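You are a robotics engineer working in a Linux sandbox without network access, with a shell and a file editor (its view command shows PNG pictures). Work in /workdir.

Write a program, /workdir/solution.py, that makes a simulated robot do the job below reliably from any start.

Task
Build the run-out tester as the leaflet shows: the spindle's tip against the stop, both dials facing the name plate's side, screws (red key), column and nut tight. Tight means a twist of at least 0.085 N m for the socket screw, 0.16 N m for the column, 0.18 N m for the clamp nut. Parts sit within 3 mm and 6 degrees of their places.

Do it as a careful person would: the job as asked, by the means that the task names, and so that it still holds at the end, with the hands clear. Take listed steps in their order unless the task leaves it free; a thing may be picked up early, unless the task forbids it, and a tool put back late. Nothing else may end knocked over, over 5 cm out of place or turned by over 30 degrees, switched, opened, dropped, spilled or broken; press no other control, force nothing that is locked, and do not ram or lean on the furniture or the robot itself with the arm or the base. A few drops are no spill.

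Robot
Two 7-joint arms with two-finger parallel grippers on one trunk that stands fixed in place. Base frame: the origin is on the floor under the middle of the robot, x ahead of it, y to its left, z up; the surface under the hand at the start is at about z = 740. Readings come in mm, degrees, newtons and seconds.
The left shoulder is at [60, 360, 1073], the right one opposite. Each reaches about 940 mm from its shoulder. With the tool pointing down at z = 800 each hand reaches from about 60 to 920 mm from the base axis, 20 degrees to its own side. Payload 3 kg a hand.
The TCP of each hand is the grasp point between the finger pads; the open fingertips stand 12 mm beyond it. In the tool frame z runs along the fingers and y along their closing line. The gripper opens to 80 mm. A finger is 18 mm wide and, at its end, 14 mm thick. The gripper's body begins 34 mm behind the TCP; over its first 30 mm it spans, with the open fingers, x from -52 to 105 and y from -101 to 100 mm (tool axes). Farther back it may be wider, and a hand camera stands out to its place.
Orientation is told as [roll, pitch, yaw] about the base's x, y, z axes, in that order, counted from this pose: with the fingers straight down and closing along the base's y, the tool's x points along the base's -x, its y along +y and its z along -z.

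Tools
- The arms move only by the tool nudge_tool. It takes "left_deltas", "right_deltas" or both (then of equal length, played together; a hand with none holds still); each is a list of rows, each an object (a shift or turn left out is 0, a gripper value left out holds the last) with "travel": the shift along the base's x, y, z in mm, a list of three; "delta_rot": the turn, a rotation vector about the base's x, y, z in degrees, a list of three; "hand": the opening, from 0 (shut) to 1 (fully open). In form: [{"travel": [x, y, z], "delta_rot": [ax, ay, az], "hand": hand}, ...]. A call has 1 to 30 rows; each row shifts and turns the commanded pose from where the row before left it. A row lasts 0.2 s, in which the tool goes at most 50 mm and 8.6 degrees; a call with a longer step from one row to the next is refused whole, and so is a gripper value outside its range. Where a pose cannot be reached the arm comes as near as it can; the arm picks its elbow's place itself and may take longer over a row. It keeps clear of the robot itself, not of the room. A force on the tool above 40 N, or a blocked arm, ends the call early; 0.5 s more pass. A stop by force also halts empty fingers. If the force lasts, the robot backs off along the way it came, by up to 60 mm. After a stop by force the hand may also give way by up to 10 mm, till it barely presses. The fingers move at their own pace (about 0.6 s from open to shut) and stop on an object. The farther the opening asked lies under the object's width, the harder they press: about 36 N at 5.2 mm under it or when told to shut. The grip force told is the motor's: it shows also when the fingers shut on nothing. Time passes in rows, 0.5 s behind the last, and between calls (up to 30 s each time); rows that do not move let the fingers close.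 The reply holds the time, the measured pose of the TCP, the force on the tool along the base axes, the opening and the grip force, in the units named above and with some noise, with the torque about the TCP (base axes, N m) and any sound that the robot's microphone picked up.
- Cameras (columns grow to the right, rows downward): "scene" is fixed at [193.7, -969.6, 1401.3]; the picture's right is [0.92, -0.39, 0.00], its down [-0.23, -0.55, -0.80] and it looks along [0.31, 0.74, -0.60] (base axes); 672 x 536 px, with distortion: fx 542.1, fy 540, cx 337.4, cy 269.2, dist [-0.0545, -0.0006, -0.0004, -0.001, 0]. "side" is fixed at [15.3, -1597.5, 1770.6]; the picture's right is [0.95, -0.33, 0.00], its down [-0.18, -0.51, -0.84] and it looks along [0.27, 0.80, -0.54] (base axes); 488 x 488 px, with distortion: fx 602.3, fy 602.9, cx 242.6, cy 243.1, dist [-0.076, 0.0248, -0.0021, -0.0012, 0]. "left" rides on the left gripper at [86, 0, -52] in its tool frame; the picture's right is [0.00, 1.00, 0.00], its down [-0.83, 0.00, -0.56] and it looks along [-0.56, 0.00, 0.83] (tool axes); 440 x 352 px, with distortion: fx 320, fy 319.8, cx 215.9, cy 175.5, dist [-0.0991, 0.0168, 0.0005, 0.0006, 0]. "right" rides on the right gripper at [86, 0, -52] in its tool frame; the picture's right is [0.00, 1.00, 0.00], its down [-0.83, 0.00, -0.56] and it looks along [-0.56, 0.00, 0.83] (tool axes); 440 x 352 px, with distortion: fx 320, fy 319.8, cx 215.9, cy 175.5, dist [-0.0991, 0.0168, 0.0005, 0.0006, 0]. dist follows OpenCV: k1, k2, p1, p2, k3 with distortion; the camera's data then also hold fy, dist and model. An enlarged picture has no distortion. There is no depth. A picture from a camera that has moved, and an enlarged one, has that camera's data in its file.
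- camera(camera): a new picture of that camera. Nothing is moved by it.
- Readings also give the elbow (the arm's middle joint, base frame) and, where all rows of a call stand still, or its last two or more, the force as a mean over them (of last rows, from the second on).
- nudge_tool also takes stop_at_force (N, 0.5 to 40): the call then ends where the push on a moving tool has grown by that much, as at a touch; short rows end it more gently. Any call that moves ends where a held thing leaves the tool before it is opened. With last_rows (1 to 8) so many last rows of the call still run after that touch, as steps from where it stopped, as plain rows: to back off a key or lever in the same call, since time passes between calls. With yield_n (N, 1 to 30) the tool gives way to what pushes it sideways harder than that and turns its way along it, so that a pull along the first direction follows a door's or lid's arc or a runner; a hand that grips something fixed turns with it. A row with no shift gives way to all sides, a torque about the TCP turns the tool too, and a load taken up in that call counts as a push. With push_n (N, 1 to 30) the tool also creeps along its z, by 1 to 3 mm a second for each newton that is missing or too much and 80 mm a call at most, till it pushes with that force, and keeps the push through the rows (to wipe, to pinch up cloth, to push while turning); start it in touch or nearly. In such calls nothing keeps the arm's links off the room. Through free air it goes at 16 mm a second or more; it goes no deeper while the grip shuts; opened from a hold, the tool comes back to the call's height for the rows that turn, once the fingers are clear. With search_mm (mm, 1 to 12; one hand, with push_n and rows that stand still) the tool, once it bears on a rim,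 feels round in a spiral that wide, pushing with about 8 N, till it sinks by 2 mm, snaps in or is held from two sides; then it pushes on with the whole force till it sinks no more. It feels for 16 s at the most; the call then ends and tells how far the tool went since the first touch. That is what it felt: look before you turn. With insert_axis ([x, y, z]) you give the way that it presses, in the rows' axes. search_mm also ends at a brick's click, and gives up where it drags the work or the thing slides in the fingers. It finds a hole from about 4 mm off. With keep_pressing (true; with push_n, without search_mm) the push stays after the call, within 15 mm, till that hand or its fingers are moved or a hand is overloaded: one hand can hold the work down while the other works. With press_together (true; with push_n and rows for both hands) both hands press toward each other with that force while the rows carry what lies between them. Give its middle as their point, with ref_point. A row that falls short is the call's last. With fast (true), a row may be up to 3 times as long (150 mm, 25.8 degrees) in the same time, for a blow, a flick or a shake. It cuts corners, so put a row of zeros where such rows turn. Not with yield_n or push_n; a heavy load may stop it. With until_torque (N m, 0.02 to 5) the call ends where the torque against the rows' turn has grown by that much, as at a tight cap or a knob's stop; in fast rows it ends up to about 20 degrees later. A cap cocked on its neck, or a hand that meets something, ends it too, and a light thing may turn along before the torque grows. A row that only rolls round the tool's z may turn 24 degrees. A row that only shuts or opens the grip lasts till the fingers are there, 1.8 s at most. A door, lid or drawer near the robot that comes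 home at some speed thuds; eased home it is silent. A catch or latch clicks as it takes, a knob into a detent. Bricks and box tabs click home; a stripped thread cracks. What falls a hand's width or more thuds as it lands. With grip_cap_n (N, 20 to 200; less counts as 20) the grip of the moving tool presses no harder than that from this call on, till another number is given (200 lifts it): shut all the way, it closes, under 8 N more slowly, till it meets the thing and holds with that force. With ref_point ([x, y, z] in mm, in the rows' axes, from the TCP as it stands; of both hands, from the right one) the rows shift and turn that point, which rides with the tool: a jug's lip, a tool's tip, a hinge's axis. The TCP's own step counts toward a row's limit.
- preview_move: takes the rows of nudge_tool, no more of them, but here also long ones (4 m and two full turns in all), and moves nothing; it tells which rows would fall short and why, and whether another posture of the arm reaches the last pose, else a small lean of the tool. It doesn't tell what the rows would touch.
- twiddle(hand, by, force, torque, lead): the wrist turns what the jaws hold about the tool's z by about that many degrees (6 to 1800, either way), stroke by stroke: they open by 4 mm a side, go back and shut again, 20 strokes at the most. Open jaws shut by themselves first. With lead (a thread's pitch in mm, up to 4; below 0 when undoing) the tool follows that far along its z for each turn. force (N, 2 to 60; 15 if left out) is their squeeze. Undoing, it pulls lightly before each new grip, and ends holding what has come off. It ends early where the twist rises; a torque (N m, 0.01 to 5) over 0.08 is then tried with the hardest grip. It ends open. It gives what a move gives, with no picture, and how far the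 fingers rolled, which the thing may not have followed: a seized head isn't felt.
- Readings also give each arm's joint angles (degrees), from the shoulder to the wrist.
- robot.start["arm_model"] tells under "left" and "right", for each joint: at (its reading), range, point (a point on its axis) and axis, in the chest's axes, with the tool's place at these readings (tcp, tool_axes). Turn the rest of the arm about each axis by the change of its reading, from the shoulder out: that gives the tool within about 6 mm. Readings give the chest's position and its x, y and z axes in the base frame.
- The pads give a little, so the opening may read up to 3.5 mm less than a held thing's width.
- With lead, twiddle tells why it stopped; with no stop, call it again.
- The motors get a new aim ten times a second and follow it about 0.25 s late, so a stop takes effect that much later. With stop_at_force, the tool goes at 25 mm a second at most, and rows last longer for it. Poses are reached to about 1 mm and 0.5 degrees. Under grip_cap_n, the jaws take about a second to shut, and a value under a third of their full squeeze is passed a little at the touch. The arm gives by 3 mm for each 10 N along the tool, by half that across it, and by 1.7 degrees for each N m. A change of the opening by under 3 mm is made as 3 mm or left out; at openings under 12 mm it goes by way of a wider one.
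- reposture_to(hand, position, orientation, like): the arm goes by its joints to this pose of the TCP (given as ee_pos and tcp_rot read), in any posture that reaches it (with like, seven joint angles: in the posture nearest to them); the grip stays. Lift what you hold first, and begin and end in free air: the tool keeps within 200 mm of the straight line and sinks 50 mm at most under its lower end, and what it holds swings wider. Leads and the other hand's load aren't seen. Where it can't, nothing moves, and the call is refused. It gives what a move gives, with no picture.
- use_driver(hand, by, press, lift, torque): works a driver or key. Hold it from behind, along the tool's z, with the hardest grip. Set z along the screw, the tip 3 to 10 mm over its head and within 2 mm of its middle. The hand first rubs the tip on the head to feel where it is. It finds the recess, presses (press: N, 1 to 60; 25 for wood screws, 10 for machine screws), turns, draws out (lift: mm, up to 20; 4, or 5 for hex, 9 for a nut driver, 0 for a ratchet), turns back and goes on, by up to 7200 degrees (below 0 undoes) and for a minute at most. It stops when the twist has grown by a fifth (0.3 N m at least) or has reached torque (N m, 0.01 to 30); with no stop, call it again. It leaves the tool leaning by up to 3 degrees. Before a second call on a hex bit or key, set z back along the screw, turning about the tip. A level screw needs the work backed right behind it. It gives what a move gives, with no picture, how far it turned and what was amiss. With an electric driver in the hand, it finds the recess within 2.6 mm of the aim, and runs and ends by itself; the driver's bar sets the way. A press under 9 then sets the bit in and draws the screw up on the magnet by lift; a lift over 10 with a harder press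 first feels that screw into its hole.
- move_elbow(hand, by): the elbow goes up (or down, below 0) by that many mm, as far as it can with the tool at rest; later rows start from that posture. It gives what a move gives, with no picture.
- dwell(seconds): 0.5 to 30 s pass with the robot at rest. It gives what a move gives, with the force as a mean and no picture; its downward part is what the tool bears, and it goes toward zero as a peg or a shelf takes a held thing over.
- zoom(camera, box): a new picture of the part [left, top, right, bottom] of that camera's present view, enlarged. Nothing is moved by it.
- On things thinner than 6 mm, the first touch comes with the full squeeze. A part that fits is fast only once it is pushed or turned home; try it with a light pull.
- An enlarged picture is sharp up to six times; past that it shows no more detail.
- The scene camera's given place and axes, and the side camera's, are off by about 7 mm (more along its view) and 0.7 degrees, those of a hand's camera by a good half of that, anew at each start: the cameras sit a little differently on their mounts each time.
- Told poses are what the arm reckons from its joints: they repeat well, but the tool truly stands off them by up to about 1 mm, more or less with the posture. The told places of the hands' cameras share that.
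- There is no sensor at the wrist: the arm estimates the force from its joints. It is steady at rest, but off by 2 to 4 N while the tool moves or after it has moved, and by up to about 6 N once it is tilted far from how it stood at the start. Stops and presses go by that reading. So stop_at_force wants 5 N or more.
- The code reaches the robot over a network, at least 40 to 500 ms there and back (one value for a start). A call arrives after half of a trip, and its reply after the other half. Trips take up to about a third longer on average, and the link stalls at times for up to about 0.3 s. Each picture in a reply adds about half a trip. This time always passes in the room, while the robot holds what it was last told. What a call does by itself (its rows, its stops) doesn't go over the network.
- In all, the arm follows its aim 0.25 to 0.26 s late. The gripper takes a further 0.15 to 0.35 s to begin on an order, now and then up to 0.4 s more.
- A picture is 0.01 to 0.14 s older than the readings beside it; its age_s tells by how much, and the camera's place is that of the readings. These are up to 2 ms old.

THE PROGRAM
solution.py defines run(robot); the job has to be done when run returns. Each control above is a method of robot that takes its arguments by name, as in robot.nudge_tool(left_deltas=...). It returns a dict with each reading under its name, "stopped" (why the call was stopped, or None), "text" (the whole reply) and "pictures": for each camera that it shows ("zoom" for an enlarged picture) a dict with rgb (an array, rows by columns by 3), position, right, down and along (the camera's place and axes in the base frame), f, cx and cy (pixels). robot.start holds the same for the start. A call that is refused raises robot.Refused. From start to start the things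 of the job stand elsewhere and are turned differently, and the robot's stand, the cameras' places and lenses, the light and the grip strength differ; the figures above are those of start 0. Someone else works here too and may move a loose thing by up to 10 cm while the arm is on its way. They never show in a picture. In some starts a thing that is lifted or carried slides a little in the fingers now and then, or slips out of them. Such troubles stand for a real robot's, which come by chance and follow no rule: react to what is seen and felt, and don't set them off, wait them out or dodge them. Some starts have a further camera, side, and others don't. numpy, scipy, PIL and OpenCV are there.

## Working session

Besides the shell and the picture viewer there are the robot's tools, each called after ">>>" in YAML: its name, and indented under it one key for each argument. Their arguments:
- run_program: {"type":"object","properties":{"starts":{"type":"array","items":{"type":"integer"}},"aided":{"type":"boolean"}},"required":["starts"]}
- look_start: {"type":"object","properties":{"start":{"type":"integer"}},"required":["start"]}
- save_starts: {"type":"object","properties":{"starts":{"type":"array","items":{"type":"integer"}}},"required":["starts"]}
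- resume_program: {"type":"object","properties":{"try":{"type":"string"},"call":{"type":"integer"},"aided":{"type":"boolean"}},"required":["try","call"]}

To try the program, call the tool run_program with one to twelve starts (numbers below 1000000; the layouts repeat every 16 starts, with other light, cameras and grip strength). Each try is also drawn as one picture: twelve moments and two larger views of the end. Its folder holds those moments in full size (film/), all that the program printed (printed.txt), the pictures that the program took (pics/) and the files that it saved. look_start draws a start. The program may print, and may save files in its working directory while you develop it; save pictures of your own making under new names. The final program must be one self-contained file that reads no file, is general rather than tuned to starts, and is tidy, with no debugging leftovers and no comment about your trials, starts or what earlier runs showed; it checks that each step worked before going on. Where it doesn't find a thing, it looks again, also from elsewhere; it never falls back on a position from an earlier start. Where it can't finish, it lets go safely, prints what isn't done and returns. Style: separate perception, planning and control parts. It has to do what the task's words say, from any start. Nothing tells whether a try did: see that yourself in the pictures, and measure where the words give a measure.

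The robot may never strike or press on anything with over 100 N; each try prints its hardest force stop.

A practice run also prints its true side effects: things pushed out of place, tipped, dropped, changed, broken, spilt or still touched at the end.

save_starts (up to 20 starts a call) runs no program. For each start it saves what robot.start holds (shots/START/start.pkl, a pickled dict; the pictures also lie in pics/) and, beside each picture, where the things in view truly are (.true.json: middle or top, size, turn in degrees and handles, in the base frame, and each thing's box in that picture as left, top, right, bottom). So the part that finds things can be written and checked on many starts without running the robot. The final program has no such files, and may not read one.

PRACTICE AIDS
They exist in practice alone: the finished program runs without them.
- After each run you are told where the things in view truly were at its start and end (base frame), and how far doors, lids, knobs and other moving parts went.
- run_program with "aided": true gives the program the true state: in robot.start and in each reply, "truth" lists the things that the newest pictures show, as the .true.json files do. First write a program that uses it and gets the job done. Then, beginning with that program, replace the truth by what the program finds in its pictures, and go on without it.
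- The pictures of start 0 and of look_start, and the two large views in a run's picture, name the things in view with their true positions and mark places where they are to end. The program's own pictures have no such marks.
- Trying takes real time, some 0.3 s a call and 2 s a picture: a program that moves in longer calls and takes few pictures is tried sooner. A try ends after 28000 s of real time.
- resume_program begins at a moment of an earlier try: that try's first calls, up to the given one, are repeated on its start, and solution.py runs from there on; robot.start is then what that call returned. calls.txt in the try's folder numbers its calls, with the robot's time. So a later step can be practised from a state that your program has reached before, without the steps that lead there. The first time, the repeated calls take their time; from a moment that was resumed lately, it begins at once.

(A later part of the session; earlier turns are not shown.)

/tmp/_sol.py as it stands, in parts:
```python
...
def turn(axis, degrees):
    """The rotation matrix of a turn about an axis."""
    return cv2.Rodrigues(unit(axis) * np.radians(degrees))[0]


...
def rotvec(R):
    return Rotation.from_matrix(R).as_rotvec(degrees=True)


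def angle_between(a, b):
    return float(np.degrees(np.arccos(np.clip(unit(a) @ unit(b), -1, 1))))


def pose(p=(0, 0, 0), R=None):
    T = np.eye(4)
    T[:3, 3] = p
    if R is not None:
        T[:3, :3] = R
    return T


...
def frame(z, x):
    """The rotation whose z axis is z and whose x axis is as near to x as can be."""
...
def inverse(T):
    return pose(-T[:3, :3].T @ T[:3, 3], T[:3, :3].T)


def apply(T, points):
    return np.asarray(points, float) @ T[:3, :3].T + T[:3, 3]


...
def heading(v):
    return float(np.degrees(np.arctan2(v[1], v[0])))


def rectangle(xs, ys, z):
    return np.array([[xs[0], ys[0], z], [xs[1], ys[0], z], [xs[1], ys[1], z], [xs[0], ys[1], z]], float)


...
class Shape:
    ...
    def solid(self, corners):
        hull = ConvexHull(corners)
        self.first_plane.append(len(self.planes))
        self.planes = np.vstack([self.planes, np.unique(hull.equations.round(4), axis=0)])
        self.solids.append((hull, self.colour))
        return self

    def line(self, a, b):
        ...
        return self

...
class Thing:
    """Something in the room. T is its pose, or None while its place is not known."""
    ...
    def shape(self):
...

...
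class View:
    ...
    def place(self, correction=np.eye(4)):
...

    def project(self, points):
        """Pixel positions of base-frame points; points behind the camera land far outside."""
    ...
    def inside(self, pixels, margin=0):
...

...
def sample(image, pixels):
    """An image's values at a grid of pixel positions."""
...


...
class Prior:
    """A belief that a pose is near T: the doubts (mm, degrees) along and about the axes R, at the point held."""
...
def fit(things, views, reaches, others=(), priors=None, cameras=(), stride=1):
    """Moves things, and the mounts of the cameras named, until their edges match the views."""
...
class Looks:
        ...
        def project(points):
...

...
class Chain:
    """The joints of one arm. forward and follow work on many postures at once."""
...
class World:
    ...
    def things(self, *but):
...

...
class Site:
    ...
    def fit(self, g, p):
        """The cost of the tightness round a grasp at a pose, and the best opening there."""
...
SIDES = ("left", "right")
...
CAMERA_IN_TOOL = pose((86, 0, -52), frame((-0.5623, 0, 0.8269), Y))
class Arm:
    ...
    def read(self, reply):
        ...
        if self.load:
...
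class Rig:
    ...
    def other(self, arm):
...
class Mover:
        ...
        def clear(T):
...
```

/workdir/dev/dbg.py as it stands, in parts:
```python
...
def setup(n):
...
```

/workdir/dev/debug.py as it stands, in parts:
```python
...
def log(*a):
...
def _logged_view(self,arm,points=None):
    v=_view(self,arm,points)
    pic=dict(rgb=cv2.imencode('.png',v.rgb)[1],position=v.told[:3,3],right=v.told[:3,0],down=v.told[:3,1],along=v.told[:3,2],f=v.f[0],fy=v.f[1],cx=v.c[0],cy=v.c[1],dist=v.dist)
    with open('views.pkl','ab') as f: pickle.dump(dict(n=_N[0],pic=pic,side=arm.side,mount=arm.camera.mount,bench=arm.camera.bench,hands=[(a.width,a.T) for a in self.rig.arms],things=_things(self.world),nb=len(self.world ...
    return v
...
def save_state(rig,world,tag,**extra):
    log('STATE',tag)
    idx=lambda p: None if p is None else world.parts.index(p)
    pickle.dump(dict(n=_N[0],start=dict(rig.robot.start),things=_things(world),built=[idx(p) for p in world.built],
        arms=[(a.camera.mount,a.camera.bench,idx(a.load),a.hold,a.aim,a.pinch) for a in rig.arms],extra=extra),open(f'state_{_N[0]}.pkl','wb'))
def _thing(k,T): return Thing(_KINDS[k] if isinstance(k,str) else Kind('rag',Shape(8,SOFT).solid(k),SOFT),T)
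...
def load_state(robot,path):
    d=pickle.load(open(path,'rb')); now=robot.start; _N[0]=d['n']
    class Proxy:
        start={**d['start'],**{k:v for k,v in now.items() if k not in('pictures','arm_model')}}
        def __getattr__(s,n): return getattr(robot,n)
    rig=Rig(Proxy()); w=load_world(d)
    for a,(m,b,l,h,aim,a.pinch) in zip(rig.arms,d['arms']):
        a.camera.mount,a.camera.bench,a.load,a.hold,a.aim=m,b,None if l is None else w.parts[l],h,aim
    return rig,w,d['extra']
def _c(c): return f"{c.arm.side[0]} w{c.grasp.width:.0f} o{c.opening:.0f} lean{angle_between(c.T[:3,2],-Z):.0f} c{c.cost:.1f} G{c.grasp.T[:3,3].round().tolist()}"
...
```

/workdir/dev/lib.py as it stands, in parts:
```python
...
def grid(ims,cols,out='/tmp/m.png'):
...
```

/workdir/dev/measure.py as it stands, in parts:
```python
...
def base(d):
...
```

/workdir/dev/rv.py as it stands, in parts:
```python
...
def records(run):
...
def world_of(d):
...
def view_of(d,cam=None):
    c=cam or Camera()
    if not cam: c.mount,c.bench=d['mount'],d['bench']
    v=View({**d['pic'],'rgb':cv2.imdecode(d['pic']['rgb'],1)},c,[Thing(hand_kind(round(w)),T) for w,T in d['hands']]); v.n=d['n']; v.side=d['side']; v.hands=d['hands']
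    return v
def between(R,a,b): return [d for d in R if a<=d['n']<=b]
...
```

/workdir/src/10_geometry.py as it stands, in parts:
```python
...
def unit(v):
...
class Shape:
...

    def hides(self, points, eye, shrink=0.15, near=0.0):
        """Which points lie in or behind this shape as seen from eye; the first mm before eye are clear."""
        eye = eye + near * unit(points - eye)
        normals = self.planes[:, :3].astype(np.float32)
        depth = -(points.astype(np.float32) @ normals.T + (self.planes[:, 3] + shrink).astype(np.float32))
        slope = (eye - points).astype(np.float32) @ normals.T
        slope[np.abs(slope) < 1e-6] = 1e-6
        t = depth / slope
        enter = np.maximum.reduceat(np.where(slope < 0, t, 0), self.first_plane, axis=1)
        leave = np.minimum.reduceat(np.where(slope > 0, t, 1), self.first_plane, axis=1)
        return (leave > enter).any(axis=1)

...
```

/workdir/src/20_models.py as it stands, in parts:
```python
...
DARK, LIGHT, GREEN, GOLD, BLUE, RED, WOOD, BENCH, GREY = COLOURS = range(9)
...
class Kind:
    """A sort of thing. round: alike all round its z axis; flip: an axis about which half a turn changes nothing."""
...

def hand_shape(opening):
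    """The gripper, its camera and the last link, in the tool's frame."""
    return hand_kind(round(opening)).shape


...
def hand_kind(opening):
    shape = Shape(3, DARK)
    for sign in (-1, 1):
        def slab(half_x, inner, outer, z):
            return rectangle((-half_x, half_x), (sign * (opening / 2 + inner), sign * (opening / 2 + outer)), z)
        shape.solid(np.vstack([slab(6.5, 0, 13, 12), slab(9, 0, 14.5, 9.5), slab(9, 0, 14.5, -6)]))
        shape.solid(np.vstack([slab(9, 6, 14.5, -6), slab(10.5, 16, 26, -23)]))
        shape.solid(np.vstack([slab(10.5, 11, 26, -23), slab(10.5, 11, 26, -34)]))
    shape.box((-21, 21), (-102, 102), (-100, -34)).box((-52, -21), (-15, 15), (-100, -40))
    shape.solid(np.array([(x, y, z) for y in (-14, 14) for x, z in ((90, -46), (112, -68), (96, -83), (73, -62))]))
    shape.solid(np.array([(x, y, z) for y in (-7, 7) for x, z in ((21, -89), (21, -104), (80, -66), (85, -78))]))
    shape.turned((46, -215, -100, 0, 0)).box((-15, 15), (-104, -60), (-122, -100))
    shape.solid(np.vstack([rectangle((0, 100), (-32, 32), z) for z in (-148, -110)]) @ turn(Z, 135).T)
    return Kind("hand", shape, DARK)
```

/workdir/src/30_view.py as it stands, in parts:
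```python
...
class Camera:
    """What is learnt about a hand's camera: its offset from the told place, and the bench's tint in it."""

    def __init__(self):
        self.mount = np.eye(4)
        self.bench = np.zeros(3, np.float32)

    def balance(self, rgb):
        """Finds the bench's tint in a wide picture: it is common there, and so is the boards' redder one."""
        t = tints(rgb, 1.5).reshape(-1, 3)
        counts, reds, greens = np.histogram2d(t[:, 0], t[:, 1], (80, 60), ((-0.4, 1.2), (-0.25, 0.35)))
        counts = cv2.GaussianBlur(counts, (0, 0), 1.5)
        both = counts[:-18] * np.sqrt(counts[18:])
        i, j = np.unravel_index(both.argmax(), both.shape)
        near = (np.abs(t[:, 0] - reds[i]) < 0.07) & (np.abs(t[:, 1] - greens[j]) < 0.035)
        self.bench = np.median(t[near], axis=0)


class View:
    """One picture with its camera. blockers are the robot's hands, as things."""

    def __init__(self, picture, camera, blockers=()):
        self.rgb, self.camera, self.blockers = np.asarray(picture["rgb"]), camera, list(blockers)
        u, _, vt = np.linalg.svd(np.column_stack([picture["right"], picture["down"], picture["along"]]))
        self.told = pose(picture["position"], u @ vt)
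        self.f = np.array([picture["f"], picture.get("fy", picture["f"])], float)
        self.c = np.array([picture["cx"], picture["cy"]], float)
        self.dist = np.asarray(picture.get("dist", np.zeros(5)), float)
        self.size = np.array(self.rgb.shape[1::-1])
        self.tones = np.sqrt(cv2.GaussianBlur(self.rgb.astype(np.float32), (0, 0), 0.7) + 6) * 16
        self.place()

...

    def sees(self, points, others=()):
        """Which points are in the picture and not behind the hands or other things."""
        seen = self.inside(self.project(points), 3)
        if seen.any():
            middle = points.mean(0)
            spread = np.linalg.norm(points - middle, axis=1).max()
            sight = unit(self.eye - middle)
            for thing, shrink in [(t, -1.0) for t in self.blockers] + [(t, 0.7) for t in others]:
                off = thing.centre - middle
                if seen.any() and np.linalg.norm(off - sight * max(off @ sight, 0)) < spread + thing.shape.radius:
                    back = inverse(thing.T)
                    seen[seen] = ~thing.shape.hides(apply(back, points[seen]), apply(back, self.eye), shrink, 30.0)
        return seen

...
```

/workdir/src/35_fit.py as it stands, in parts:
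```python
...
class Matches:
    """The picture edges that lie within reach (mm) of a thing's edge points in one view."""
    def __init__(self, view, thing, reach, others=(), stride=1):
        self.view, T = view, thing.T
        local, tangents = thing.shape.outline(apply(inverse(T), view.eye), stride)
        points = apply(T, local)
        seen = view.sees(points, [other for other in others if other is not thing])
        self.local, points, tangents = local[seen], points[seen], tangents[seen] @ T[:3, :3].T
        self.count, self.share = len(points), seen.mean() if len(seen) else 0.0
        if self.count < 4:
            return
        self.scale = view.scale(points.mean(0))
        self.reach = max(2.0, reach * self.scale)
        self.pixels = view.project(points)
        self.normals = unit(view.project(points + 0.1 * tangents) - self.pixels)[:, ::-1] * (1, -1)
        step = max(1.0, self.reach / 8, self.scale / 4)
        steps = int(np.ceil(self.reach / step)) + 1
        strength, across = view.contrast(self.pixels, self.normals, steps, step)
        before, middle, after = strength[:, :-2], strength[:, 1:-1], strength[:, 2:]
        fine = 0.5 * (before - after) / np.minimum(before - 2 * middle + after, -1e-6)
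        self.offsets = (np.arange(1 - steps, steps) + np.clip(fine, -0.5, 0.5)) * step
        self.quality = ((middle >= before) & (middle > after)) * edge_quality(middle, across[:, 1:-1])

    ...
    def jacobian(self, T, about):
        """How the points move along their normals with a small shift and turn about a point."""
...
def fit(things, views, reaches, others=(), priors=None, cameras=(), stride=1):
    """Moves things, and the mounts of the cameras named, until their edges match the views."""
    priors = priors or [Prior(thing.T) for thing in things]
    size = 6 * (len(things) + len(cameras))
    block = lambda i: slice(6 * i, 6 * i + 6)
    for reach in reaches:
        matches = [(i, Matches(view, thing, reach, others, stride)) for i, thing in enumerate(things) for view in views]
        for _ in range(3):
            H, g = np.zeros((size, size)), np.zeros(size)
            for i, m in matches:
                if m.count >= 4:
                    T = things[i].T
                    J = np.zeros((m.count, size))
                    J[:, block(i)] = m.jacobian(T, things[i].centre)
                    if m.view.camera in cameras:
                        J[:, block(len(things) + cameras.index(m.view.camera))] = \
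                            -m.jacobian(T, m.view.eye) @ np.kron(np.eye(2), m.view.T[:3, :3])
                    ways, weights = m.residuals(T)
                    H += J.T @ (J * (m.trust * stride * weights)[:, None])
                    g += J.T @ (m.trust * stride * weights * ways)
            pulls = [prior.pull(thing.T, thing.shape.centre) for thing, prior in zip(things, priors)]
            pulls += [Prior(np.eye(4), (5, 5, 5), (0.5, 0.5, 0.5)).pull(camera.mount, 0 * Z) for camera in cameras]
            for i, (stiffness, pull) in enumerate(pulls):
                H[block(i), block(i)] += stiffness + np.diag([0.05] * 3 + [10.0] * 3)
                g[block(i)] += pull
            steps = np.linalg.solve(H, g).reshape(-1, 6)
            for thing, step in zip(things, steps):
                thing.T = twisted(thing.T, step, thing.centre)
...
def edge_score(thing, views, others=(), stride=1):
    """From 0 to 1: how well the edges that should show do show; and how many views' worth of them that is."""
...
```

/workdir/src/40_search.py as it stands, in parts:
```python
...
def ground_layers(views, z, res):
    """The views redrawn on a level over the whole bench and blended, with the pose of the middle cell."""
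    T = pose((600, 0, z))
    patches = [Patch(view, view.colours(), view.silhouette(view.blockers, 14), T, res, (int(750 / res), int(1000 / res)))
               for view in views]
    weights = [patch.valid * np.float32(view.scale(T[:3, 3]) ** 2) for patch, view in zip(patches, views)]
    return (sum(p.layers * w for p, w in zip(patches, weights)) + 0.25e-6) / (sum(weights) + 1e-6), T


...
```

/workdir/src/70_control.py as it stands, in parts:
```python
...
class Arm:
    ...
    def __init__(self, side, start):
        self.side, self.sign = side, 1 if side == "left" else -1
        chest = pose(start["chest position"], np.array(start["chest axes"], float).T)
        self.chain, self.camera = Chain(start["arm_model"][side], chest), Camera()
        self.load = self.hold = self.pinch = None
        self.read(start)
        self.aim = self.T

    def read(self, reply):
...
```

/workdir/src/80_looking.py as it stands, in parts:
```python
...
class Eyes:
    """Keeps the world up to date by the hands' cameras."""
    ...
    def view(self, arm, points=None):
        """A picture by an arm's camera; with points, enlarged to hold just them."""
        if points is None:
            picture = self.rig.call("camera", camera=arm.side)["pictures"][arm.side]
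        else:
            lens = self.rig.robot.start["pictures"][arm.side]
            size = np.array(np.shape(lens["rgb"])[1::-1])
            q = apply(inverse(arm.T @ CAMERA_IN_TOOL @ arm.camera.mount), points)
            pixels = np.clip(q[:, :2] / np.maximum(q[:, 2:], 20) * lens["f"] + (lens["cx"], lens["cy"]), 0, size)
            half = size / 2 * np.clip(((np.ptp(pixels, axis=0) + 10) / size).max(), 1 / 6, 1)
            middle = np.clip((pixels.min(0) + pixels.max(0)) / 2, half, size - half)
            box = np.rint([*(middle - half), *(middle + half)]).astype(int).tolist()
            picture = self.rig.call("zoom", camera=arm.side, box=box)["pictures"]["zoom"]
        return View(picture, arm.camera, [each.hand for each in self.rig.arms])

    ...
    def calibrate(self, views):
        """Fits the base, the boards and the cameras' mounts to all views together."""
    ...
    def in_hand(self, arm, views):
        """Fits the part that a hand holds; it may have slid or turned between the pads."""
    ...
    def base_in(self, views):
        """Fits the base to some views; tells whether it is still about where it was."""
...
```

View /tmp/m.png

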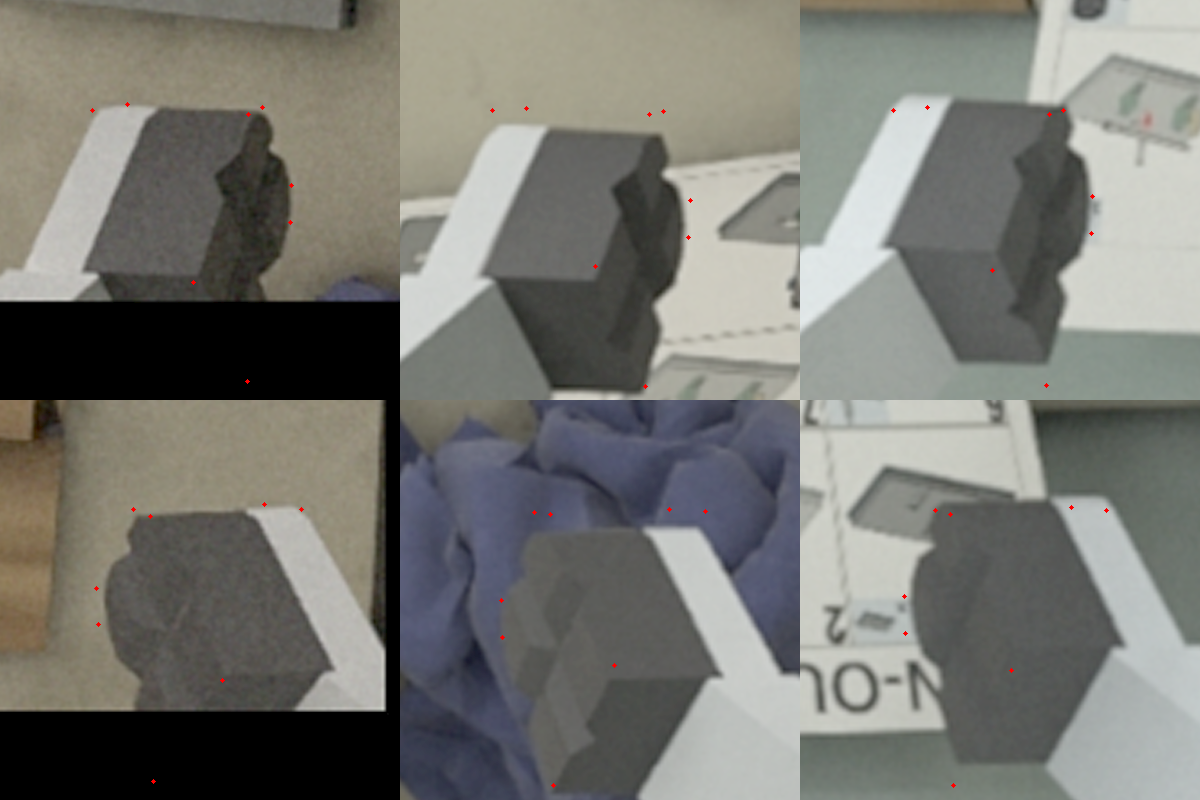

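```bash
cd /workdir && cat dev/t_fix.py dev/dbg.py dev/par.sh; ls /tmp/fix*.pkl
```

```text
import sys,time; sys.path.insert(0,'dev'); from lib import *
S=load('40'); from sol import *
NAME={'vee block':VEE,'socket screw':SCREW,'guide rod':ROD,'end stop':STOP,'test spindle':SPINDLE,'column':COLUMN,'height sleeve':SLEEVE,'gauge arm':ARM,'thrust washer':WASHER,'clamp nut':NUT,'dial indicator':DIAL}
def views_of(n):
    d=survey(n); cams={'left':Camera(),'right':Camera()}
    for l in d['log'][:2]: cams[l['side']].balance(l['pic']['rgb'])
    V=[View(l['pic'],cams[l['side']],[Thing(Kind('hand',hand_shape(round(l['width'])),DARK),l['T'])]) for l in d['log']]
    return d,cams,V
def fixtures(V,cams):
    F=[]
    for kind,z,yaws in ((BASE,BASE_Z,np.arange(0,180,3)),(VEE_BOARD,BOARD_Z,np.arange(0,180,2.5)),(VEE_BOARD,BOARD_Z,np.arange(0,180,2.5))):
        F.append(Thing(kind,find_fixture(kind,V[:2],z,yaws,F)))
    for reaches in ((12,9,7,5,4,3),(4,3,2,1.5,1.2)):
        fit(F,V,reaches,F,[lying_flat(pose([*t.T[:2,3],z],t.T[:3,:3])) for t,z in zip(F,(762,750,750))],list(cams.values()),stride=2)
        F=identify(F[:1],[BASE],V)+identify(F[1:],[VEE_BOARD,GAUGE_BOARD],V)
    return F
def report(n,things,d):
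    tr=[t for t in truth(n)+d['truth'] if t['name'] in NAME]; s=''
    for t in things:
        if t.T is None: s+=f' [{t.kind.name} MISSING]'; continue
        c=[u for u in tr if NAME[u['name']] is t.kind]
        if not c: s+=f' {t.kind.name[:4]}?{t.score:.2f}'; continue
        u=min(c,key=lambda u:np.linalg.norm(t.centre-u['centre'])); e=np.linalg.norm(t.centre-u['centre']); tilt=angle_between(t.T[:3,2],Z)
        if t.kind.flip is X: tilt=min(tilt,180-tilt); u=dict(u,tilt=min(u['tilt'],180-u['tilt']))
        bad=e>3 or abs(tilt-u['tilt'])>7
        s+=f" [{t.kind.name} e{e:.1f} t{tilt:.0f}/{u['tilt']} s{t.score:.2f}]" if bad else f' {t.kind.name[:3]}{t.score:.2f}'
    return s
if __name__=='__main__':
  for n in map(int,sys.argv[1:]):
    t0=time.time(); d,cams,V=views_of(n); F=fixtures(V,cams); t1=time.time()
    things=[Thing(k) for k in PARTS for _ in range(k.count)]
    def hints(kind): return [b.T@T for b in F for k,T in HOLDERS.get(kind,[]) if b.kind is k]
    for b,vs,ks in ((F[1],[V[2],V[4],V[6]],(KEY,VEE,STOP,SPINDLE,ROD,SCREW)),(F[2],[V[3],V[5],V[7]],(ARM,WASHER,DIAL,COLUMN,SLEEVE,NUT))):
        ev=Evidence(vs,F,[t for t in things if t.T is not None])
        ev.find([t for t in things if t.kind in ks],lambda p:(np.abs(apply(inverse(b.T),p)[:,:2])<(240,235)).all(1),hints)
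    print(n,report(n,things,d),round(t1-t0),round(time.time()-t1),flush=True)
    pickle.dump(([(t.kind.name,t.T) for t in F+things],[c.mount for c in cams.values()]),open(f'/tmp/fix{n}.pkl','wb'))
import sys; sys.path.insert(0,'dev'); from t_fix import *
KINDS={k.name:k for k in PARTS+(BASE,VEE_BOARD,GAUGE_BOARD)}
def setup(n):
    d,cams,V=views_of(n); th,mo=pickle.load(open(f'/tmp/fix{n}.pkl','rb'))
    for c,m in zip(cams.values(),mo): c.mount=m
    for v in V: v.place()
    return V,[Thing(KINDS[k],T) for k,T in th]
if __name__=='__main__':
  ims=[]
  for n,kind,vs,c in ((2,VEE,(2,4,6),None),(0,DIAL,(3,5,7),None)):
    V,th=setup(n); ev=Evidence([V[i] for i in vs],th[:3],[])
    for p in ev.places(kind,lambda p:(np.abs(apply(inverse(th[1+vs[0]%2].T),p)[:,:2])<(240,235)).all(1),4):
        g=ev.guesses(kind,p); r=[ev.settle(kind,T) for s,T in g]
        print(p.round(),[(round(float(s),2),round(float(f),2),round(angle_between(T[:3,2],Z)),round(angle_between(F[:3,2],Z))) for (s,T),(f,F) in zip(g,r)])
        if max(s for s,T in g)>.7:
          for k in (0,1): ims+=[draw(V[i],[Thing(kind,g[k][1]),Thing(kind,r[k][1])],crop=(p,50),size=250) for i in vs]
  grid(ims,6)
#!/bin/bash
# par.sh script args...: runs half of the args on each cpu
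export OMP_NUM_THREADS=1 OPENBLAS_NUM_THREADS=1
s=$1; shift; a=("$@"); h=$(( (${#a[@]}+1)/2 ))
python $s "${a[@]:0:$h}" > /tmp/o1 2>&1 &
python $s "${a[@]:$h}" > /tmp/o2 2>&1
wait; cat /tmp/o1 /tmp/o2
/tmp/fix0.pkl
/tmp/fix1.pkl
/tmp/fix10.pkl
/tmp/fix11.pkl
/tmp/fix12.pkl
/tmp/fix13.pkl
/tmp/fix14.pkl
/tmp/fix15.pkl
/tmp/fix2.pkl
/tmp/fix3.pkl
/tmp/fix4.pkl
/tmp/fix5.pkl
/tmp/fix6.pkl
/tmp/fix7.pkl
/tmp/fix8.pkl
/tmp/fix9.pkl
```

```bash
cd /workdir && cat > /tmp/f.py <<'EOF'
import sys; sys.path.insert(0,'/workdir/dev'); from dbg import *
res=0.05; ys=np.arange(36,60,res); zs=np.arange(15,-12,-res)
Yg,Zg=np.meshgrid(ys,zs); tiles=[]
for n in range(16):
    if n==7: continue
    V,th=setup(n)
    for v in V[:2]:
        T=v.blockers[0].T
        for s in (-1,1):
            px=v.project(apply(T,np.dstack([0*Yg+9,s*Yg,Zg])))
            if not v.inside(px[440,100]): continue
            g=sample(v.rgb.astype(np.float32).mean(2),px)[...,0]; tiles.append((g/np.median(g[150:350,80:160])).astype(np.float32))
ref=tiles[0]; 
def shift(t,ref):
    r=cv2.matchTemplate(np.log(t+.2),np.log(ref[150:430,150:290]+.2),cv2.TM_CCOEFF_NORMED); v,u=np.unravel_index(r.argmax(),r.shape); return np.array([u-150,v-150],float)
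for it in range(2):
    sh=np.array([shift(t,ref) for t in tiles]); m=np.median(sh,0)
    ref=np.median([cv2.warpAffine(t,np.array([[1,0,-(s-m)[0]],[0,1,-(s-m)[1]]]),t.shape[::-1]) for t,s in zip(tiles,sh)],0).astype(np.float32)
print(len(tiles),'std mm',sh.std(0)*res,'mean',(sh-m).mean(0)*res)
for z in (8,6,3,0,-3):
    r=ref[np.abs(zs-z).argmin()]; g=np.gradient(r); print('z',z,'white edge y',ys[150+g[150:300].argmax()]-40,'outer',ys[250+g[250:].argmin()]-40)
for y in (3,5,7,9,12):
    c=ref[:,np.abs(ys-40-y).argmin()]; g=np.abs(np.gradient(c)); print('y',y,'tip z',zs[g[:200].argmax()],'rear',zs[330+g[330:].argmax()])
im=np.clip((ref/ref.max())**.6*255,0,255).astype(np.uint8); im=cv2.cvtColor(im,cv2.COLOR_GRAY2RGB)
for y in range(40,60,5): cv2.line(im,(int((y-36)/res),0),(int((y-36)/res),10),(255,0,0))
for z in range(-10,15,5): cv2.line(im,(0,int((15-z)/res)),(10,int((15-z)/res)),(255,0,0))
grid([im],1)
EOF
python /tmp/f.py
```

```text
57 std mm [0.86856015 0.83043818] mean [-0.0745614  -0.08596491]
z 8 white edge y 9.149999999999253 outer 19.499999999998664
z 6 white edge y 9.19999999999925 outer 19.59999999999866
z 3 white edge y 9.249999999999247 outer 19.499999999998664
z 0 white edge y 9.19999999999925 outer 14.349999999998957
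z -3 white edge y 9.19999999999925 outer 19.94999999999864
y 3 tip z 15.0 rear -11.80000000000038
y 5 tip z 14.799999999999997 rear -9.250000000000345
y 7 tip z 15.0 rear -7.400000000000318
y 9 tip z 15.0 rear -10.800000000000367
y 12 tip z 15.0 rear -11.950000000000383
```

View /tmp/m.png

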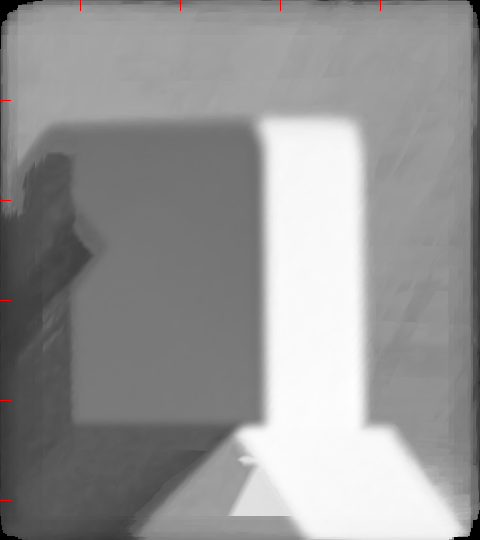

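```bash
cd /workdir && python - <<'EOF'
p='src/20_models.py'; s=open(p).read()
s=s.replace('''    """The gripper, its camera and the last link, in the tool's frame."""
    return hand_kind''','''    """The gripper, its camera and the last link, in the tool's frame. Its edges are marks on the fingertips."""
    return hand_kind''')
s=s.replace('''    shape.solid(np.vstack([rectangle((0, 100), (-32, 32), z) for z in (-148, -110)]) @ turn(Z, 135).T)
    return Kind("hand", shape, DARK)''','''    shape.solid(np.vstack([rectangle((0, 100), (-32, 32), z) for z in (-148, -110)]) @ turn(Z, 135).T)
    shape.spacing = 0.8
    for sign, ends in itertools.product((-1, 1), FINGER_MARKS):
        shape.line(*((9, sign * (opening / 2 + y), z) for y, z in ends))
    return Kind("hand", shape, DARK)''')
s=s.replace('''def hand_shape(opening):''','''# Edges on the side of a fingertip that faces the camera, as (mm from the pad's face, z) at both ends.
FINGER_MARKS = (((9.2, -5), (9.2, 7)), ((14.3, -5), (14.3, 7)), ((1, 8.95), (8, 8.95)), ((10, 9.15), (13, 9.15)),
                ((1, -6.2), (6.5, -6.2)))


def hand_shape(opening):''')
open(p,'w').write(s)
p='src/30_view.py'; s=open(p).read()
s=s.replace('''    """One picture with its camera. blockers are the robot's hands, as things."""

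    def __init__(self, picture, camera, blockers=()):
        self.rgb, self.camera, self.blockers = np.asarray(picture["rgb"]), camera, list(blockers)''','''    """One picture with its camera. hands are the robot's hands as things, the camera's own first."""

    def __init__(self, picture, camera, hands):
        self.rgb, self.camera, self.hands = np.asarray(picture["rgb"]), camera, hands''')
s=s.replace('''    def sees(self, points, others=()):
        """Which points are in the picture and not behind the hands or other things."""''','''    def sees(self, points, others=(), but=None):
        """Which points are in the picture and not behind the hands or other things, but one."""''')
s=s.replace('''            for thing, shrink in [(t, -1.0) for t in self.blockers] + [(t, 0.7) for t in others]:
                off = thing.centre - middle
                if seen.any() and np.linalg.norm''','''            for thing, shrink in [(t, -1.0) for t in self.hands] + [(t, 0.7) for t in others]:
                off = thing.centre - middle
                if seen.any() and thing is not but and np.linalg.norm''')
open(p,'w').write(s)
p='src/35_fit.py'; s=open(p).read()
s=s.replace("self.view, T = view, thing.T","self.view, self.thing, T = view, thing, thing.T")
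s=s.replace("view.sees(points, [other for other in others if other is not thing])","view.sees(points, others, thing)")
s=s.replace('''        for _ in range(3):
            H, g = np.zeros((size, size)), np.zeros(size)
            for i, m in matches:
                if m.count >= 4:
                    T = things[i].T
                    J = np.zeros((m.count, size))
                    J[:, block(i)] = m.jacobian(T, things[i].centre)
''','''        matches += [(None, Matches(view, view.hands[0], min(reach, 0.6 * reach + 0.1, 5)))
                    for view in views if view.camera in cameras]
        for _ in range(3):
            H, g = np.zeros((size, size)), np.zeros(size)
            for i, m in matches:
                if m.count >= 4:
                    T, J = m.thing.T, np.zeros((m.count, size))
                    if i is not None:
                        J[:, block(i)] = m.jacobian(T, m.thing.centre)
''')
s=s.replace('''                    H += J.T @ (J * (m.trust * stride * weights)[:, None])
                    g += J.T @ (m.trust * stride * weights * ways)''','''                    weights = weights * m.trust * (1.0 if i is None else stride)
                    H += J.T @ (J * weights[:, None])
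                    g += J.T @ (weights * ways)''')
open(p,'w').write(s)
p='src/40_search.py'; s=open(p).read()
s=s.replace("view.blockers","view.hands"); open(p,'w').write(s)
p='src/80_looking.py'; s=open(p).read()
s=s.replace("[each.hand for each in self.rig.arms])","[arm.hand, self.rig.other(arm).hand])"); open(p,'w').write(s)
p='dev/rv.py'; s=open(p).read()
s=s.replace("for w,T in d['hands']]); v.n=d['n']; v.side=d['side']; v.hands=d['hands']","for w,T in d['hands'][::1 if d['side']=='left' else -1]]); v.n=d['n']; v.side=d['side']"); open(p,'w').write(s)
EOF
cat > /tmp/f.py <<'EOF'
import sys; sys.path.insert(0,'/workdir/dev'); from rv import *
import types
for run in sys.argv[1:]:
    R=records(run); n=int(sorted(glob.glob(f'/workdir/runs/{run}/state_*.pkl'),key=lambda f:int(f.split('_')[-1][:-4]))[0].split('_')[-1][:-4])
    ds=between(R,0,n); w=world_of(ds[-1]); cams={s:Camera() for s in SIDES}
    for d in ds: cams[d['side']].bench=d['bench']
    views=[view_of(d,cams[d['side']]) for d in ds]
    e=Eyes(types.SimpleNamespace(arms=[types.SimpleNamespace(camera=c) for c in cams.values()]),w,None); e.calibrate(views)
    old={d['side']:d['mount'] for d in R}; wo=world_of(R[-1])
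    print(run,'base',w.base.T[:3,3].round(2),round(heading(w.base.T[:3,0]),2),'edge',[round(edge_score(t,views,w.things())[0],3) for t in [w.base]+w.boards])
    for s,c in cams.items(): print('  ',s,c.mount[:3,3].round(2),rotvec(c.mount[:3,:3]).round(2),'old',old[s][:3,3].round(2),rotvec(old[s][:3,:3]).round(2),'marks',np.round([edge_score(v.hands[0],[v])[0] for v in views if v.camera is c][:4],2))
    if '45' in run: continue
    vs=[view_of(d,cams[d['side']]) for d in R[-2:]]; T=vs[0].hands[0].T
    p=min((q for q in wo.parts if q.T is not None),key=lambda q:np.linalg.norm(q.centre-T[:3,3])); wo.base.T=w.base.T; e.world=wo
    arm=types.SimpleNamespace(load=p,T=T,hold=inverse(T)@p.T); h0=arm.hold; arm.holds=lambda part,P:setattr(arm,'hold',inverse(T)@P)
    e.base_in(vs); e.in_hand(arm,vs); print('   hold',p.score.round(2),h0[:3,3].round(2),arm.hold[:3,3].round(2),rotvec(arm.hold[:3,:3]@h0[:3,:3].T).round(2),'base',wo.base.score.round(2),(wo.base.T-w.base.T)[:3,3].round(2),rotvec(wo.base.T[:3,:3]@w.base.T[:3,:3].T).round(2))
EOF
dev/par.sh /tmp/f.py 010_start32 010_start34 010_start39 010_start45
```

```text
010_start32 base [ 395.78 -119.53  761.98] 89.53 edge [np.float64(0.475), np.float64(0.394), np.float64(0.421)]
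   left [2.12 0.58 6.17] [ 0.12 -0.61  0.43] old [3.64 0.6  6.86] [ 0.15 -0.83  0.35] marks [0.65 0.5  0.56 0.54]
   right [-3.34  2.32 -6.64] [-0.17 -0.19 -0.18] old [-3.3   2.09 -6.45] [-0.19 -0.19 -0.17] marks [0. 0. 0. 0.]
   hold 0.59 [-1.84  0.   22.4 ] [-0.57 -0.32 22.  ] [ 0.1   0.46 -0.23] base 0.6 [ 0.31 -0.32  1.16] [ 0.38  0.15 -0.24]
010_start34 base [450.31  22.85 761.34] 126.87 edge [np.float64(0.457), np.float64(0.447), np.float64(0.393)]
   left [-1.83 -3.24 -0.79] [-0.19  0.33 -0.15] old [-1.83 -3.24 -0.79] [-0.19  0.33 -0.15] marks [0. 0. 0. 0.]
   right [-2.14 -0.08 -6.18] [ 0.03 -0.35  0.03] old [-2.14 -0.08 -6.18] [ 0.03 -0.35  0.03] marks [0. 0. 0. 0.]
   hold 0.66 [-1.61  0.   21.72] [-1.85 -1.63 21.15] [-0.11  0.13 -0.38] base 0.5 [-0.21  2.01 -0.15] [-0.19 -0.08  0.16]
010_start39 base [579.52  46.61 762.01] -94.52 edge [np.float64(0.476), np.float64(0.363), np.float64(0.4)]
   left [-6.42 -4.66  4.17] [-0.07  0.49  0.22] old [-6.26 -5.23  4.76] [-0.13  0.46  0.22] marks [0.75 0.32 0.61 0.73]
   right [-1.31  2.12 -8.59] [-0.15 -0.3   0.11] old [-1.31  1.83 -8.28] [-0.16 -0.31  0.12] marks [0. 0. 0. 0.]
   hold 0.75 [ 1.32  0.   21.5 ] [ 0.31 -1.19 20.87] [-0.35 -0.53 -0.97] base 0.56 [0.35 1.14 0.96] [-0.02  0.04 -0.14]
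010_start45 base [457.37  20.58 761.27] -13.65 edge [np.float64(0.427), np.float64(0.426), np.float64(0.387)]
   left [ 1.18  1.35 -4.27] [-0.01 -0.11 -0.56] old [ 1.18  1.35 -4.27] [-0.01 -0.11 -0.56] marks [0. 0. 0. 0.]
   right [ 5.12 -2.3   0.  ] [ 0.13 -0.08  0.1 ] old [ 5.12 -2.3   0.  ] [ 0.13 -0.08  0.1 ] marks [0. 0. 0. 0.]
```

```bash
cd /workdir && python - <<'EOF'
p='src/10_geometry.py'; s=open(p).read()
s=s.replace('''    def hides(self, points, eye, shrink=0.15, near=0.0):
        """Which points lie in or behind this shape as seen from eye; the first mm before eye are clear."""
        eye = eye + near * unit(points - eye)''','''    def hides(self, points, eye, shrink=0.15):
        """Which points lie in or behind this shape as seen from eye; the camera's own housing hides nothing."""
        eye = eye + 30 * unit(points - eye)''')
open(p,'w').write(s)
p='src/30_view.py'; s=open(p).read()
s=s.replace("apply(back, self.eye), shrink, 30.0)","apply(back, self.eye), shrink)")
open(p,'w').write(s)
EOF
dev/par.sh /tmp/f.py 010_start32 010_start34 010_start39 010_start45 | sed 's/np.float64//g'
```

```text
010_start32 base [ 395.91 -119.52  761.93] 89.51 edge [(0.475), (0.397), (0.423)]
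   left [2.41 0.75 6.43] [ 0.15 -0.65  0.42] old [3.64 0.6  6.86] [ 0.15 -0.83  0.35] marks [0.52 0.46 0.45 0.49]
   right [-2.95  1.83 -6.78] [-0.23 -0.24 -0.18] old [-3.3   2.09 -6.45] [-0.19 -0.19 -0.17] marks [0.37 0.46 0.48 0.44]
   hold 0.59 [-1.84  0.   22.4 ] [-0.83 -0.12 22.11] [ 0.17  0.41 -0.2 ] base 0.6 [-0.08 -0.56  1.08] [ 0.4   0.12 -0.22]
010_start34 base [450.22  22.84 762.37] 126.87 edge [(0.451), (0.449), (0.39)]
   left [-1.72 -1.63 -1.45] [ 0.    0.32 -0.13] old [-1.83 -3.24 -0.79] [-0.19  0.33 -0.15] marks [0.7  0.62 0.71 0.68]
   right [-2.2   1.36 -6.72] [ 0.19 -0.33  0.  ] old [-2.14 -0.08 -6.18] [ 0.03 -0.35  0.03] marks [0.53 0.58 0.7  0.34]
   hold 0.66 [-1.61  0.   21.72] [-2.48 -1.66 20.25] [-0.1   0.5  -0.41] base 0.52 [-0.69  1.62 -0.24] [-0.15 -0.11  0.18]
010_start39 base [579.52  46.57 761.89] -94.5 edge [(0.476), (0.362), (0.4)]
   left [-6.43 -4.67  4.17] [-0.07  0.49  0.21] old [-6.26 -5.23  4.76] [-0.13  0.46  0.22] marks [0.75 0.32 0.61 0.73]
   right [-0.76  1.46 -8.72] [-0.24 -0.38  0.07] old [-1.31  1.83 -8.28] [-0.16 -0.31  0.12] marks [0.4  0.66 0.4  0.68]
   hold 0.75 [ 1.32  0.   21.5 ] [ 0.32 -1.19 20.88] [-0.34 -0.53 -0.97] base 0.56 [0.36 1.18 1.03] [-0.04  0.05 -0.13]
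010_start45 base [457.43  20.73 761.26] -13.68 edge [(0.427), (0.426), (0.379)]
   left [ 0.39  1.02 -4.26] [-0.05 -0.01 -0.55] old [ 1.18  1.35 -4.27] [-0.01 -0.11 -0.56] marks [0.44 0.56 0.48 0.72]
   right [ 5.47 -2.21 -0.56] [ 0.14 -0.13  0.1 ] old [ 5.12 -2.3   0.  ] [ 0.13 -0.08  0.1 ] marks [0.82 0.61 0.61 0.57]
```

```bash
cd /workdir && cat > /tmp/g.py <<'EOF'
import sys; sys.path.insert(0,'/workdir/dev'); from rv import *
for run in ('010_start39','010_start34','010_start32'):
    R=records(run); side=R[-1]['side']
    for d in [d for d in R if d['side']==side][:2]+[d for d in R if d['side']==side and not d['pic']['dist'].any() and d['hands'][side=='right'][0]<70]+R[-2:-1]:
        d['mount']=R[-1]['mount']; v=view_of(d); h=v.hands[0]; w,T=d['hands'][side=='right']
        t=Thing(h.kind,h.T); v.hands=[]
        fit([t],[v],(3,2,1.2,.7),[],[Prior(T,(5,5,.01),(.01,.01,.01),T[:3,:3])])
        print(run[-2:],d['n'],'zoom' if not v.dist.any() else 'wide',w,(inverse(T)@t.T)[:3,3].round(2),np.round(edge_score(t,[v]),2),'cam in tool',(inverse(T)@v.told)[:3,3].round(2),rotvec((inverse(T)@v.told)[:3,:3]@CAMERA_IN_TOOL[:3,:3].T).round(2),v.f.round(1),v.c.round(1))
EOF
python /tmp/g.py
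```

```text
39 3 wide 79.9 [0.52 0.2  0.  ] [0.67 0.25] cam in tool [ 86.7    0.98 -52.47] [ 0.1   0.01 -0.02] [320.  319.8] [215.9 175.5]
39 9 wide 79.9 [-0.69  0.17  0.  ] [0.7  0.25] cam in tool [ 85.5    0.9  -52.85] [ 0.12  0.06 -0.06] [320.  319.8] [215.9 175.5]
39 169 zoom 26.3 [ 1.8  -0.98  0.  ] [0.7  0.25] cam in tool [ 87.2   -0.43 -52.4 ] [-0.1  -0.01 -0.1 ] [483.4 483.4] [187.1  69.1]
39 177 zoom 14.1 [ 1.55 -1.54  0.  ] [0.72 0.25] cam in tool [ 86.86  -1.07 -52.3 ] [-0.09  0.01 -0.08] [499.9 499.9] [189.4  60. ]
39 176 wide 14.1 [ 1.51 -1.56  0.  ] [0.7  0.25] cam in tool [ 86.86  -1.07 -52.3 ] [-0.09  0.02 -0.07] [320.  319.8] [215.9 175.5]
34 6 wide 80.0 [0.6  0.65 0.  ] [0.62 0.23] cam in tool [ 86.06   1.5  -51.23] [ 0.06 -0.04  0.01] [320.  319.8] [215.9 175.5]
34 12 wide 80.0 [1.3  0.17 0.  ] [0.6  0.23] cam in tool [ 86.84   0.9  -51.2 ] [-0.02 -0.07 -0.02] [320.  319.8] [215.9 175.5]
34 183 zoom 26.0 [ 2.87 -0.57  0.  ] [0.58 0.17] cam in tool [ 87.08   0.35 -50.9 ] [0.03 0.08 0.11] [495.7 495.7] [208.3 150.9]
34 195 zoom 14.0 [ 2.81 -1.7   0.  ] [0.58 0.23] cam in tool [ 86.65  -0.9  -50.75] [ 0.04  0.06 -0.02] [458.3 458.3] [192.6  83.3]
34 194 wide 14.0 [ 2.8 -1.6  0. ] [0.56 0.23] cam in tool [ 86.65  -0.9  -50.75] [ 0.01  0.06 -0.05] [320.  319.8] [215.9 175.5]
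32 3 wide 79.9 [-0.26  1.63  0.  ] [0.75 0.25] cam in tool [ 85.98   0.31 -52.83] [-0.03 -0.03  0.  ] [320.  319.8] [215.9 175.5]
32 9 wide 79.9 [ 0.17  0.91 -0.  ] [0.47 0.24] cam in tool [ 85.17   0.53 -52.22] [-0.02 -0.04 -0.  ] [320.  319.8] [215.9 175.5]
32 317 zoom 25.8 [0.21 1.7  0.  ] [0.62 0.19] cam in tool [ 85.77   0.6  -52.05] [ 0.03 -0.03  0.05] [446.7 446.7] [230.7 142.5]
32 325 zoom 13.9 [2.11 0.98 0.  ] [0.62 0.26] cam in tool [ 87.29  -0.4  -52.25] [ 0.04  0.02 -0.03] [422.1 422.1] [239.9 103.3]
32 324 wide 13.9 [2.08 0.98 0.  ] [0.6  0.26] cam in tool [ 87.29  -0.4  -52.25] [ 0.03  0.03 -0.02] [320.  319.8] [215.9 175.5]
```

```bash
cd /workdir && cat > /tmp/g.py <<'EOF'
import sys; sys.path.insert(0,'/workdir/dev'); from rv import *
import types
for run in sys.argv[1:]:
  R=records(run); n=min(int(f.split('_')[-1][:-4]) for f in glob.glob(f'/workdir/runs/{run}/state_*.pkl'))
  for k in (0,1,2):
    ds=between(R,0,n); w=world_of(ds[-1]); cams={s:Camera() for s in SIDES}
    for d in ds: cams[d['side']].bench=d['bench']
    def vo(d):
        v=view_of(d,cams[d['side']]); v.told[:3,3]+=k*((v.hands[0].T@CAMERA_IN_TOOL)[:3,3]-v.told[:3,3]); v.place(); return v
    views=[vo(d) for d in ds]
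    e=Eyes(types.SimpleNamespace(arms=[types.SimpleNamespace(camera=c) for c in cams.values()]),w,None); e.calibrate(views)
    F=[w.base]+w.boards; sh=[]
    for v in views+[vo(d) for d in R[len(ds)::3]]:
        t=min(F,key=lambda t:angle_between(t.centre-v.eye,v.T[:3,2])); u=Thing(t.kind,t.T)
        fit([u],[v],(3,2,1.2,.8),w.things(t),[Prior(t.T,(5,5,.01),(.01,.01,.01))],stride=2); sh.append((u.T-t.T)[:2,3])
    sh=np.linalg.norm(sh,axis=1)
    print(run,k,'base',w.base.T[:3,3].round(2),'edge',np.round([edge_score(t,views,w.things())[0] for t in F],3),'shift survey',np.median(sh[:len(views)]).round(2),'later',np.percentile(sh[len(views):],(50,80)).round(2),flush=True)
EOF
dev/par.sh /tmp/g.py 010_start34 010_start39 010_start45 010_start32
```

```text
010_start34 0 base [450.22  22.84 762.37] edge [0.451 0.449 0.39 ] shift survey 0.54 later [0.82 1.75]
010_start34 1 base [450.89  22.58 761.78] edge [0.477 0.445 0.419] shift survey 0.46 later [0.59 1.43]
010_start34 2 base [451.38  22.31 761.53] edge [0.486 0.431 0.421] shift survey 0.49 later [0.71 1.79]
010_start39 0 base [579.52  46.57 761.89] edge [0.476 0.362 0.4  ] shift survey 0.44 later [1.2  1.42]
010_start39 1 base [578.9   46.13 762.34] edge [0.418 0.341 0.379] shift survey 0.54 later [1.21 1.46]
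010_start39 2 base [578.86  45.51 762.35] edge [0.391 0.304 0.346] shift survey 0.72 later [1.1  1.47]
010_start45 0 base [457.43  20.73 761.26] edge [0.427 0.426 0.379] shift survey 0.43 later [0.46 0.8 ]
010_start45 1 base [456.85  20.43 761.79] edge [0.453 0.411 0.381] shift survey 0.51 later [0.53 0.9 ]
010_start45 2 base [456.21  20.02 762.07] edge [0.441 0.388 0.374] shift survey 0.43 later [0.74 1.17]
010_start32 0 base [ 395.91 -119.52  761.93] edge [0.475 0.397 0.423] shift survey 0.47 later [0.38 0.67]
010_start32 1 base [ 395.1  -119.12  762.28] edge [0.458 0.396 0.41 ] shift survey 0.29 later [0.57 0.99]
010_start32 2 base [ 394.28 -118.54  762.67] edge [0.435 0.376 0.41 ] shift survey 0.42 later [1.26 1.54]
```

```bash
cd /workdir && python - <<'EOF'
p='src/30_view.py'; s=open(p).read()
s=s.replace('''    def __init__(self):
        self.mount = np.eye(4)
''','''    def __init__(self, place):
        self.place, self.mount = place, np.eye(4)
''')
s=s.replace('''"""What is learnt about a hand's camera: its offset from the told place, and the bench's tint in it."""''','''"""A hand's camera: its told place in the tool's frame, its offset from that, and the bench's tint in it."""''')
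s=s.replace('''self.told = pose(picture["position"], u @ vt)''','''self.told = pose(apply(hands[0].T, camera.place), u @ vt)''')
open(p,'w').write(s)
p='src/70_control.py'; s=open(p).read()
s=s.replace('''        self.chain, self.camera = Chain(start["arm_model"][side], chest), Camera()
        self.load = self.hold = self.pinch = None
        self.read(start)
        self.aim = self.T
''','''        self.chain = Chain(start["arm_model"][side], chest)
        self.load = self.hold = self.pinch = None
        self.read(start)
        self.aim = self.T
        self.camera = Camera(apply(inverse(self.T), start["pictures"][side]["position"]))
''')
open(p,'w').write(s)
p='dev/debug.py'; s=open(p).read()
s=s.replace("side=arm.side,mount=arm.camera.mount","side=arm.side,place=arm.camera.place,mount=arm.camera.mount")
s=s.replace("arms=[(a.camera.mount,a.camera.bench,idx","places=[a.camera.place for a in rig.arms],arms=[(a.camera.mount,a.camera.bench,idx")
s=s.replace("    return rig,w,d['extra']","    for a,pl in zip(rig.arms,d.get('places',[CAMERA_IN_TOOL[:3,3]]*2)): a.camera.place=pl\n    return rig,w,d['extra']")
open(p,'w').write(s)
p='dev/rv.py'; s=open(p).read()
s=s.replace("c=cam or Camera()","c=cam or Camera(d.get('place',CAMERA_IN_TOOL[:3,3]))"); open(p,'w').write(s)
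EOF
sed -i 's/Camera() for s in SIDES/Camera(CAMERA_IN_TOOL[:3,3]) for s in SIDES/' /tmp/f.py
dev/par.sh /tmp/f.py 010_start32 010_start34 010_start39 010_start45 | sed 's/np.float64//g'
```

```text
010_start32 base [ 395.1  -119.12  762.28] 89.53 edge [(0.458), (0.396), (0.41)]
   left [2.03 1.09 5.66] [ 0.2  -0.58  0.45] old [3.64 0.6  6.86] [ 0.15 -0.83  0.35] marks [0.82 0.73 0.8  0.74]
   right [-3.56  1.24 -5.81] [-0.22 -0.16 -0.16] old [-3.3   2.09 -6.45] [-0.19 -0.19 -0.17] marks [0.81 0.64 0.8  0.82]
   hold 0.58 [-1.84  0.   22.4 ] [-1.870e+00 -2.000e-02  2.167e+01] [ 0.12  0.59 -0.2 ] base 0.6 [-0.34 -1.09  1.17] [ 0.27  0.1  -0.24]
010_start34 base [450.89  22.58 761.78] 126.78 edge [(0.477), (0.445), (0.419)]
   left [-1.46 -2.42 -1.84] [-0.05  0.29 -0.13] old [-1.83 -3.24 -0.79] [-0.19  0.33 -0.15] marks [0.84 0.74 0.8  0.84]
   right [-1.26  0.68 -6.25] [ 0.16 -0.44  0.08] old [-2.14 -0.08 -6.18] [ 0.03 -0.35  0.03] marks [0.77 0.74 0.83 0.67]
   hold 0.66 [-1.61  0.   21.72] [-2.85 -0.21 19.78] [ 0.06  0.6  -0.08] base 0.52 [-0.65  0.46  0.9 ] [-0.16 -0.11  0.13]
010_start39 base [578.9   46.13 762.34] -94.57 edge [(0.418), (0.341), (0.379)]
   left [-5.61 -4.72  3.76] [-0.02  0.42  0.21] old [-6.26 -5.23  4.76] [-0.13  0.46  0.22] marks [0.75 0.69 0.75 0.7 ]
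   right [-0.96  1.2  -7.47] [-0.2  -0.37  0.11] old [-1.31  1.83 -8.28] [-0.16 -0.31  0.12] marks [0.74 0.75 0.77 0.76]
   hold 0.76 [ 1.32  0.   21.5 ] [-1.000e-02  2.700e-01  2.072e+01] [-0.37 -0.66  0.2 ] base 0.57 [ 0.35 -0.09  0.48] [-0.07  0.01 -0.07]
010_start45 base [456.85  20.43 761.79] -13.71 edge [(0.453), (0.411), (0.381)]
   left [ 0.39  1.21 -4.43] [ 0.01 -0.03 -0.53] old [ 1.18  1.35 -4.27] [-0.01 -0.11 -0.56] marks [0.81 0.7  0.82 0.83]
   right [ 5.37 -1.88 -0.11] [ 0.26 -0.16  0.15] old [ 5.12 -2.3   0.  ] [ 0.13 -0.08  0.1 ] marks [0.81 0.75 0.83 0.69]
```

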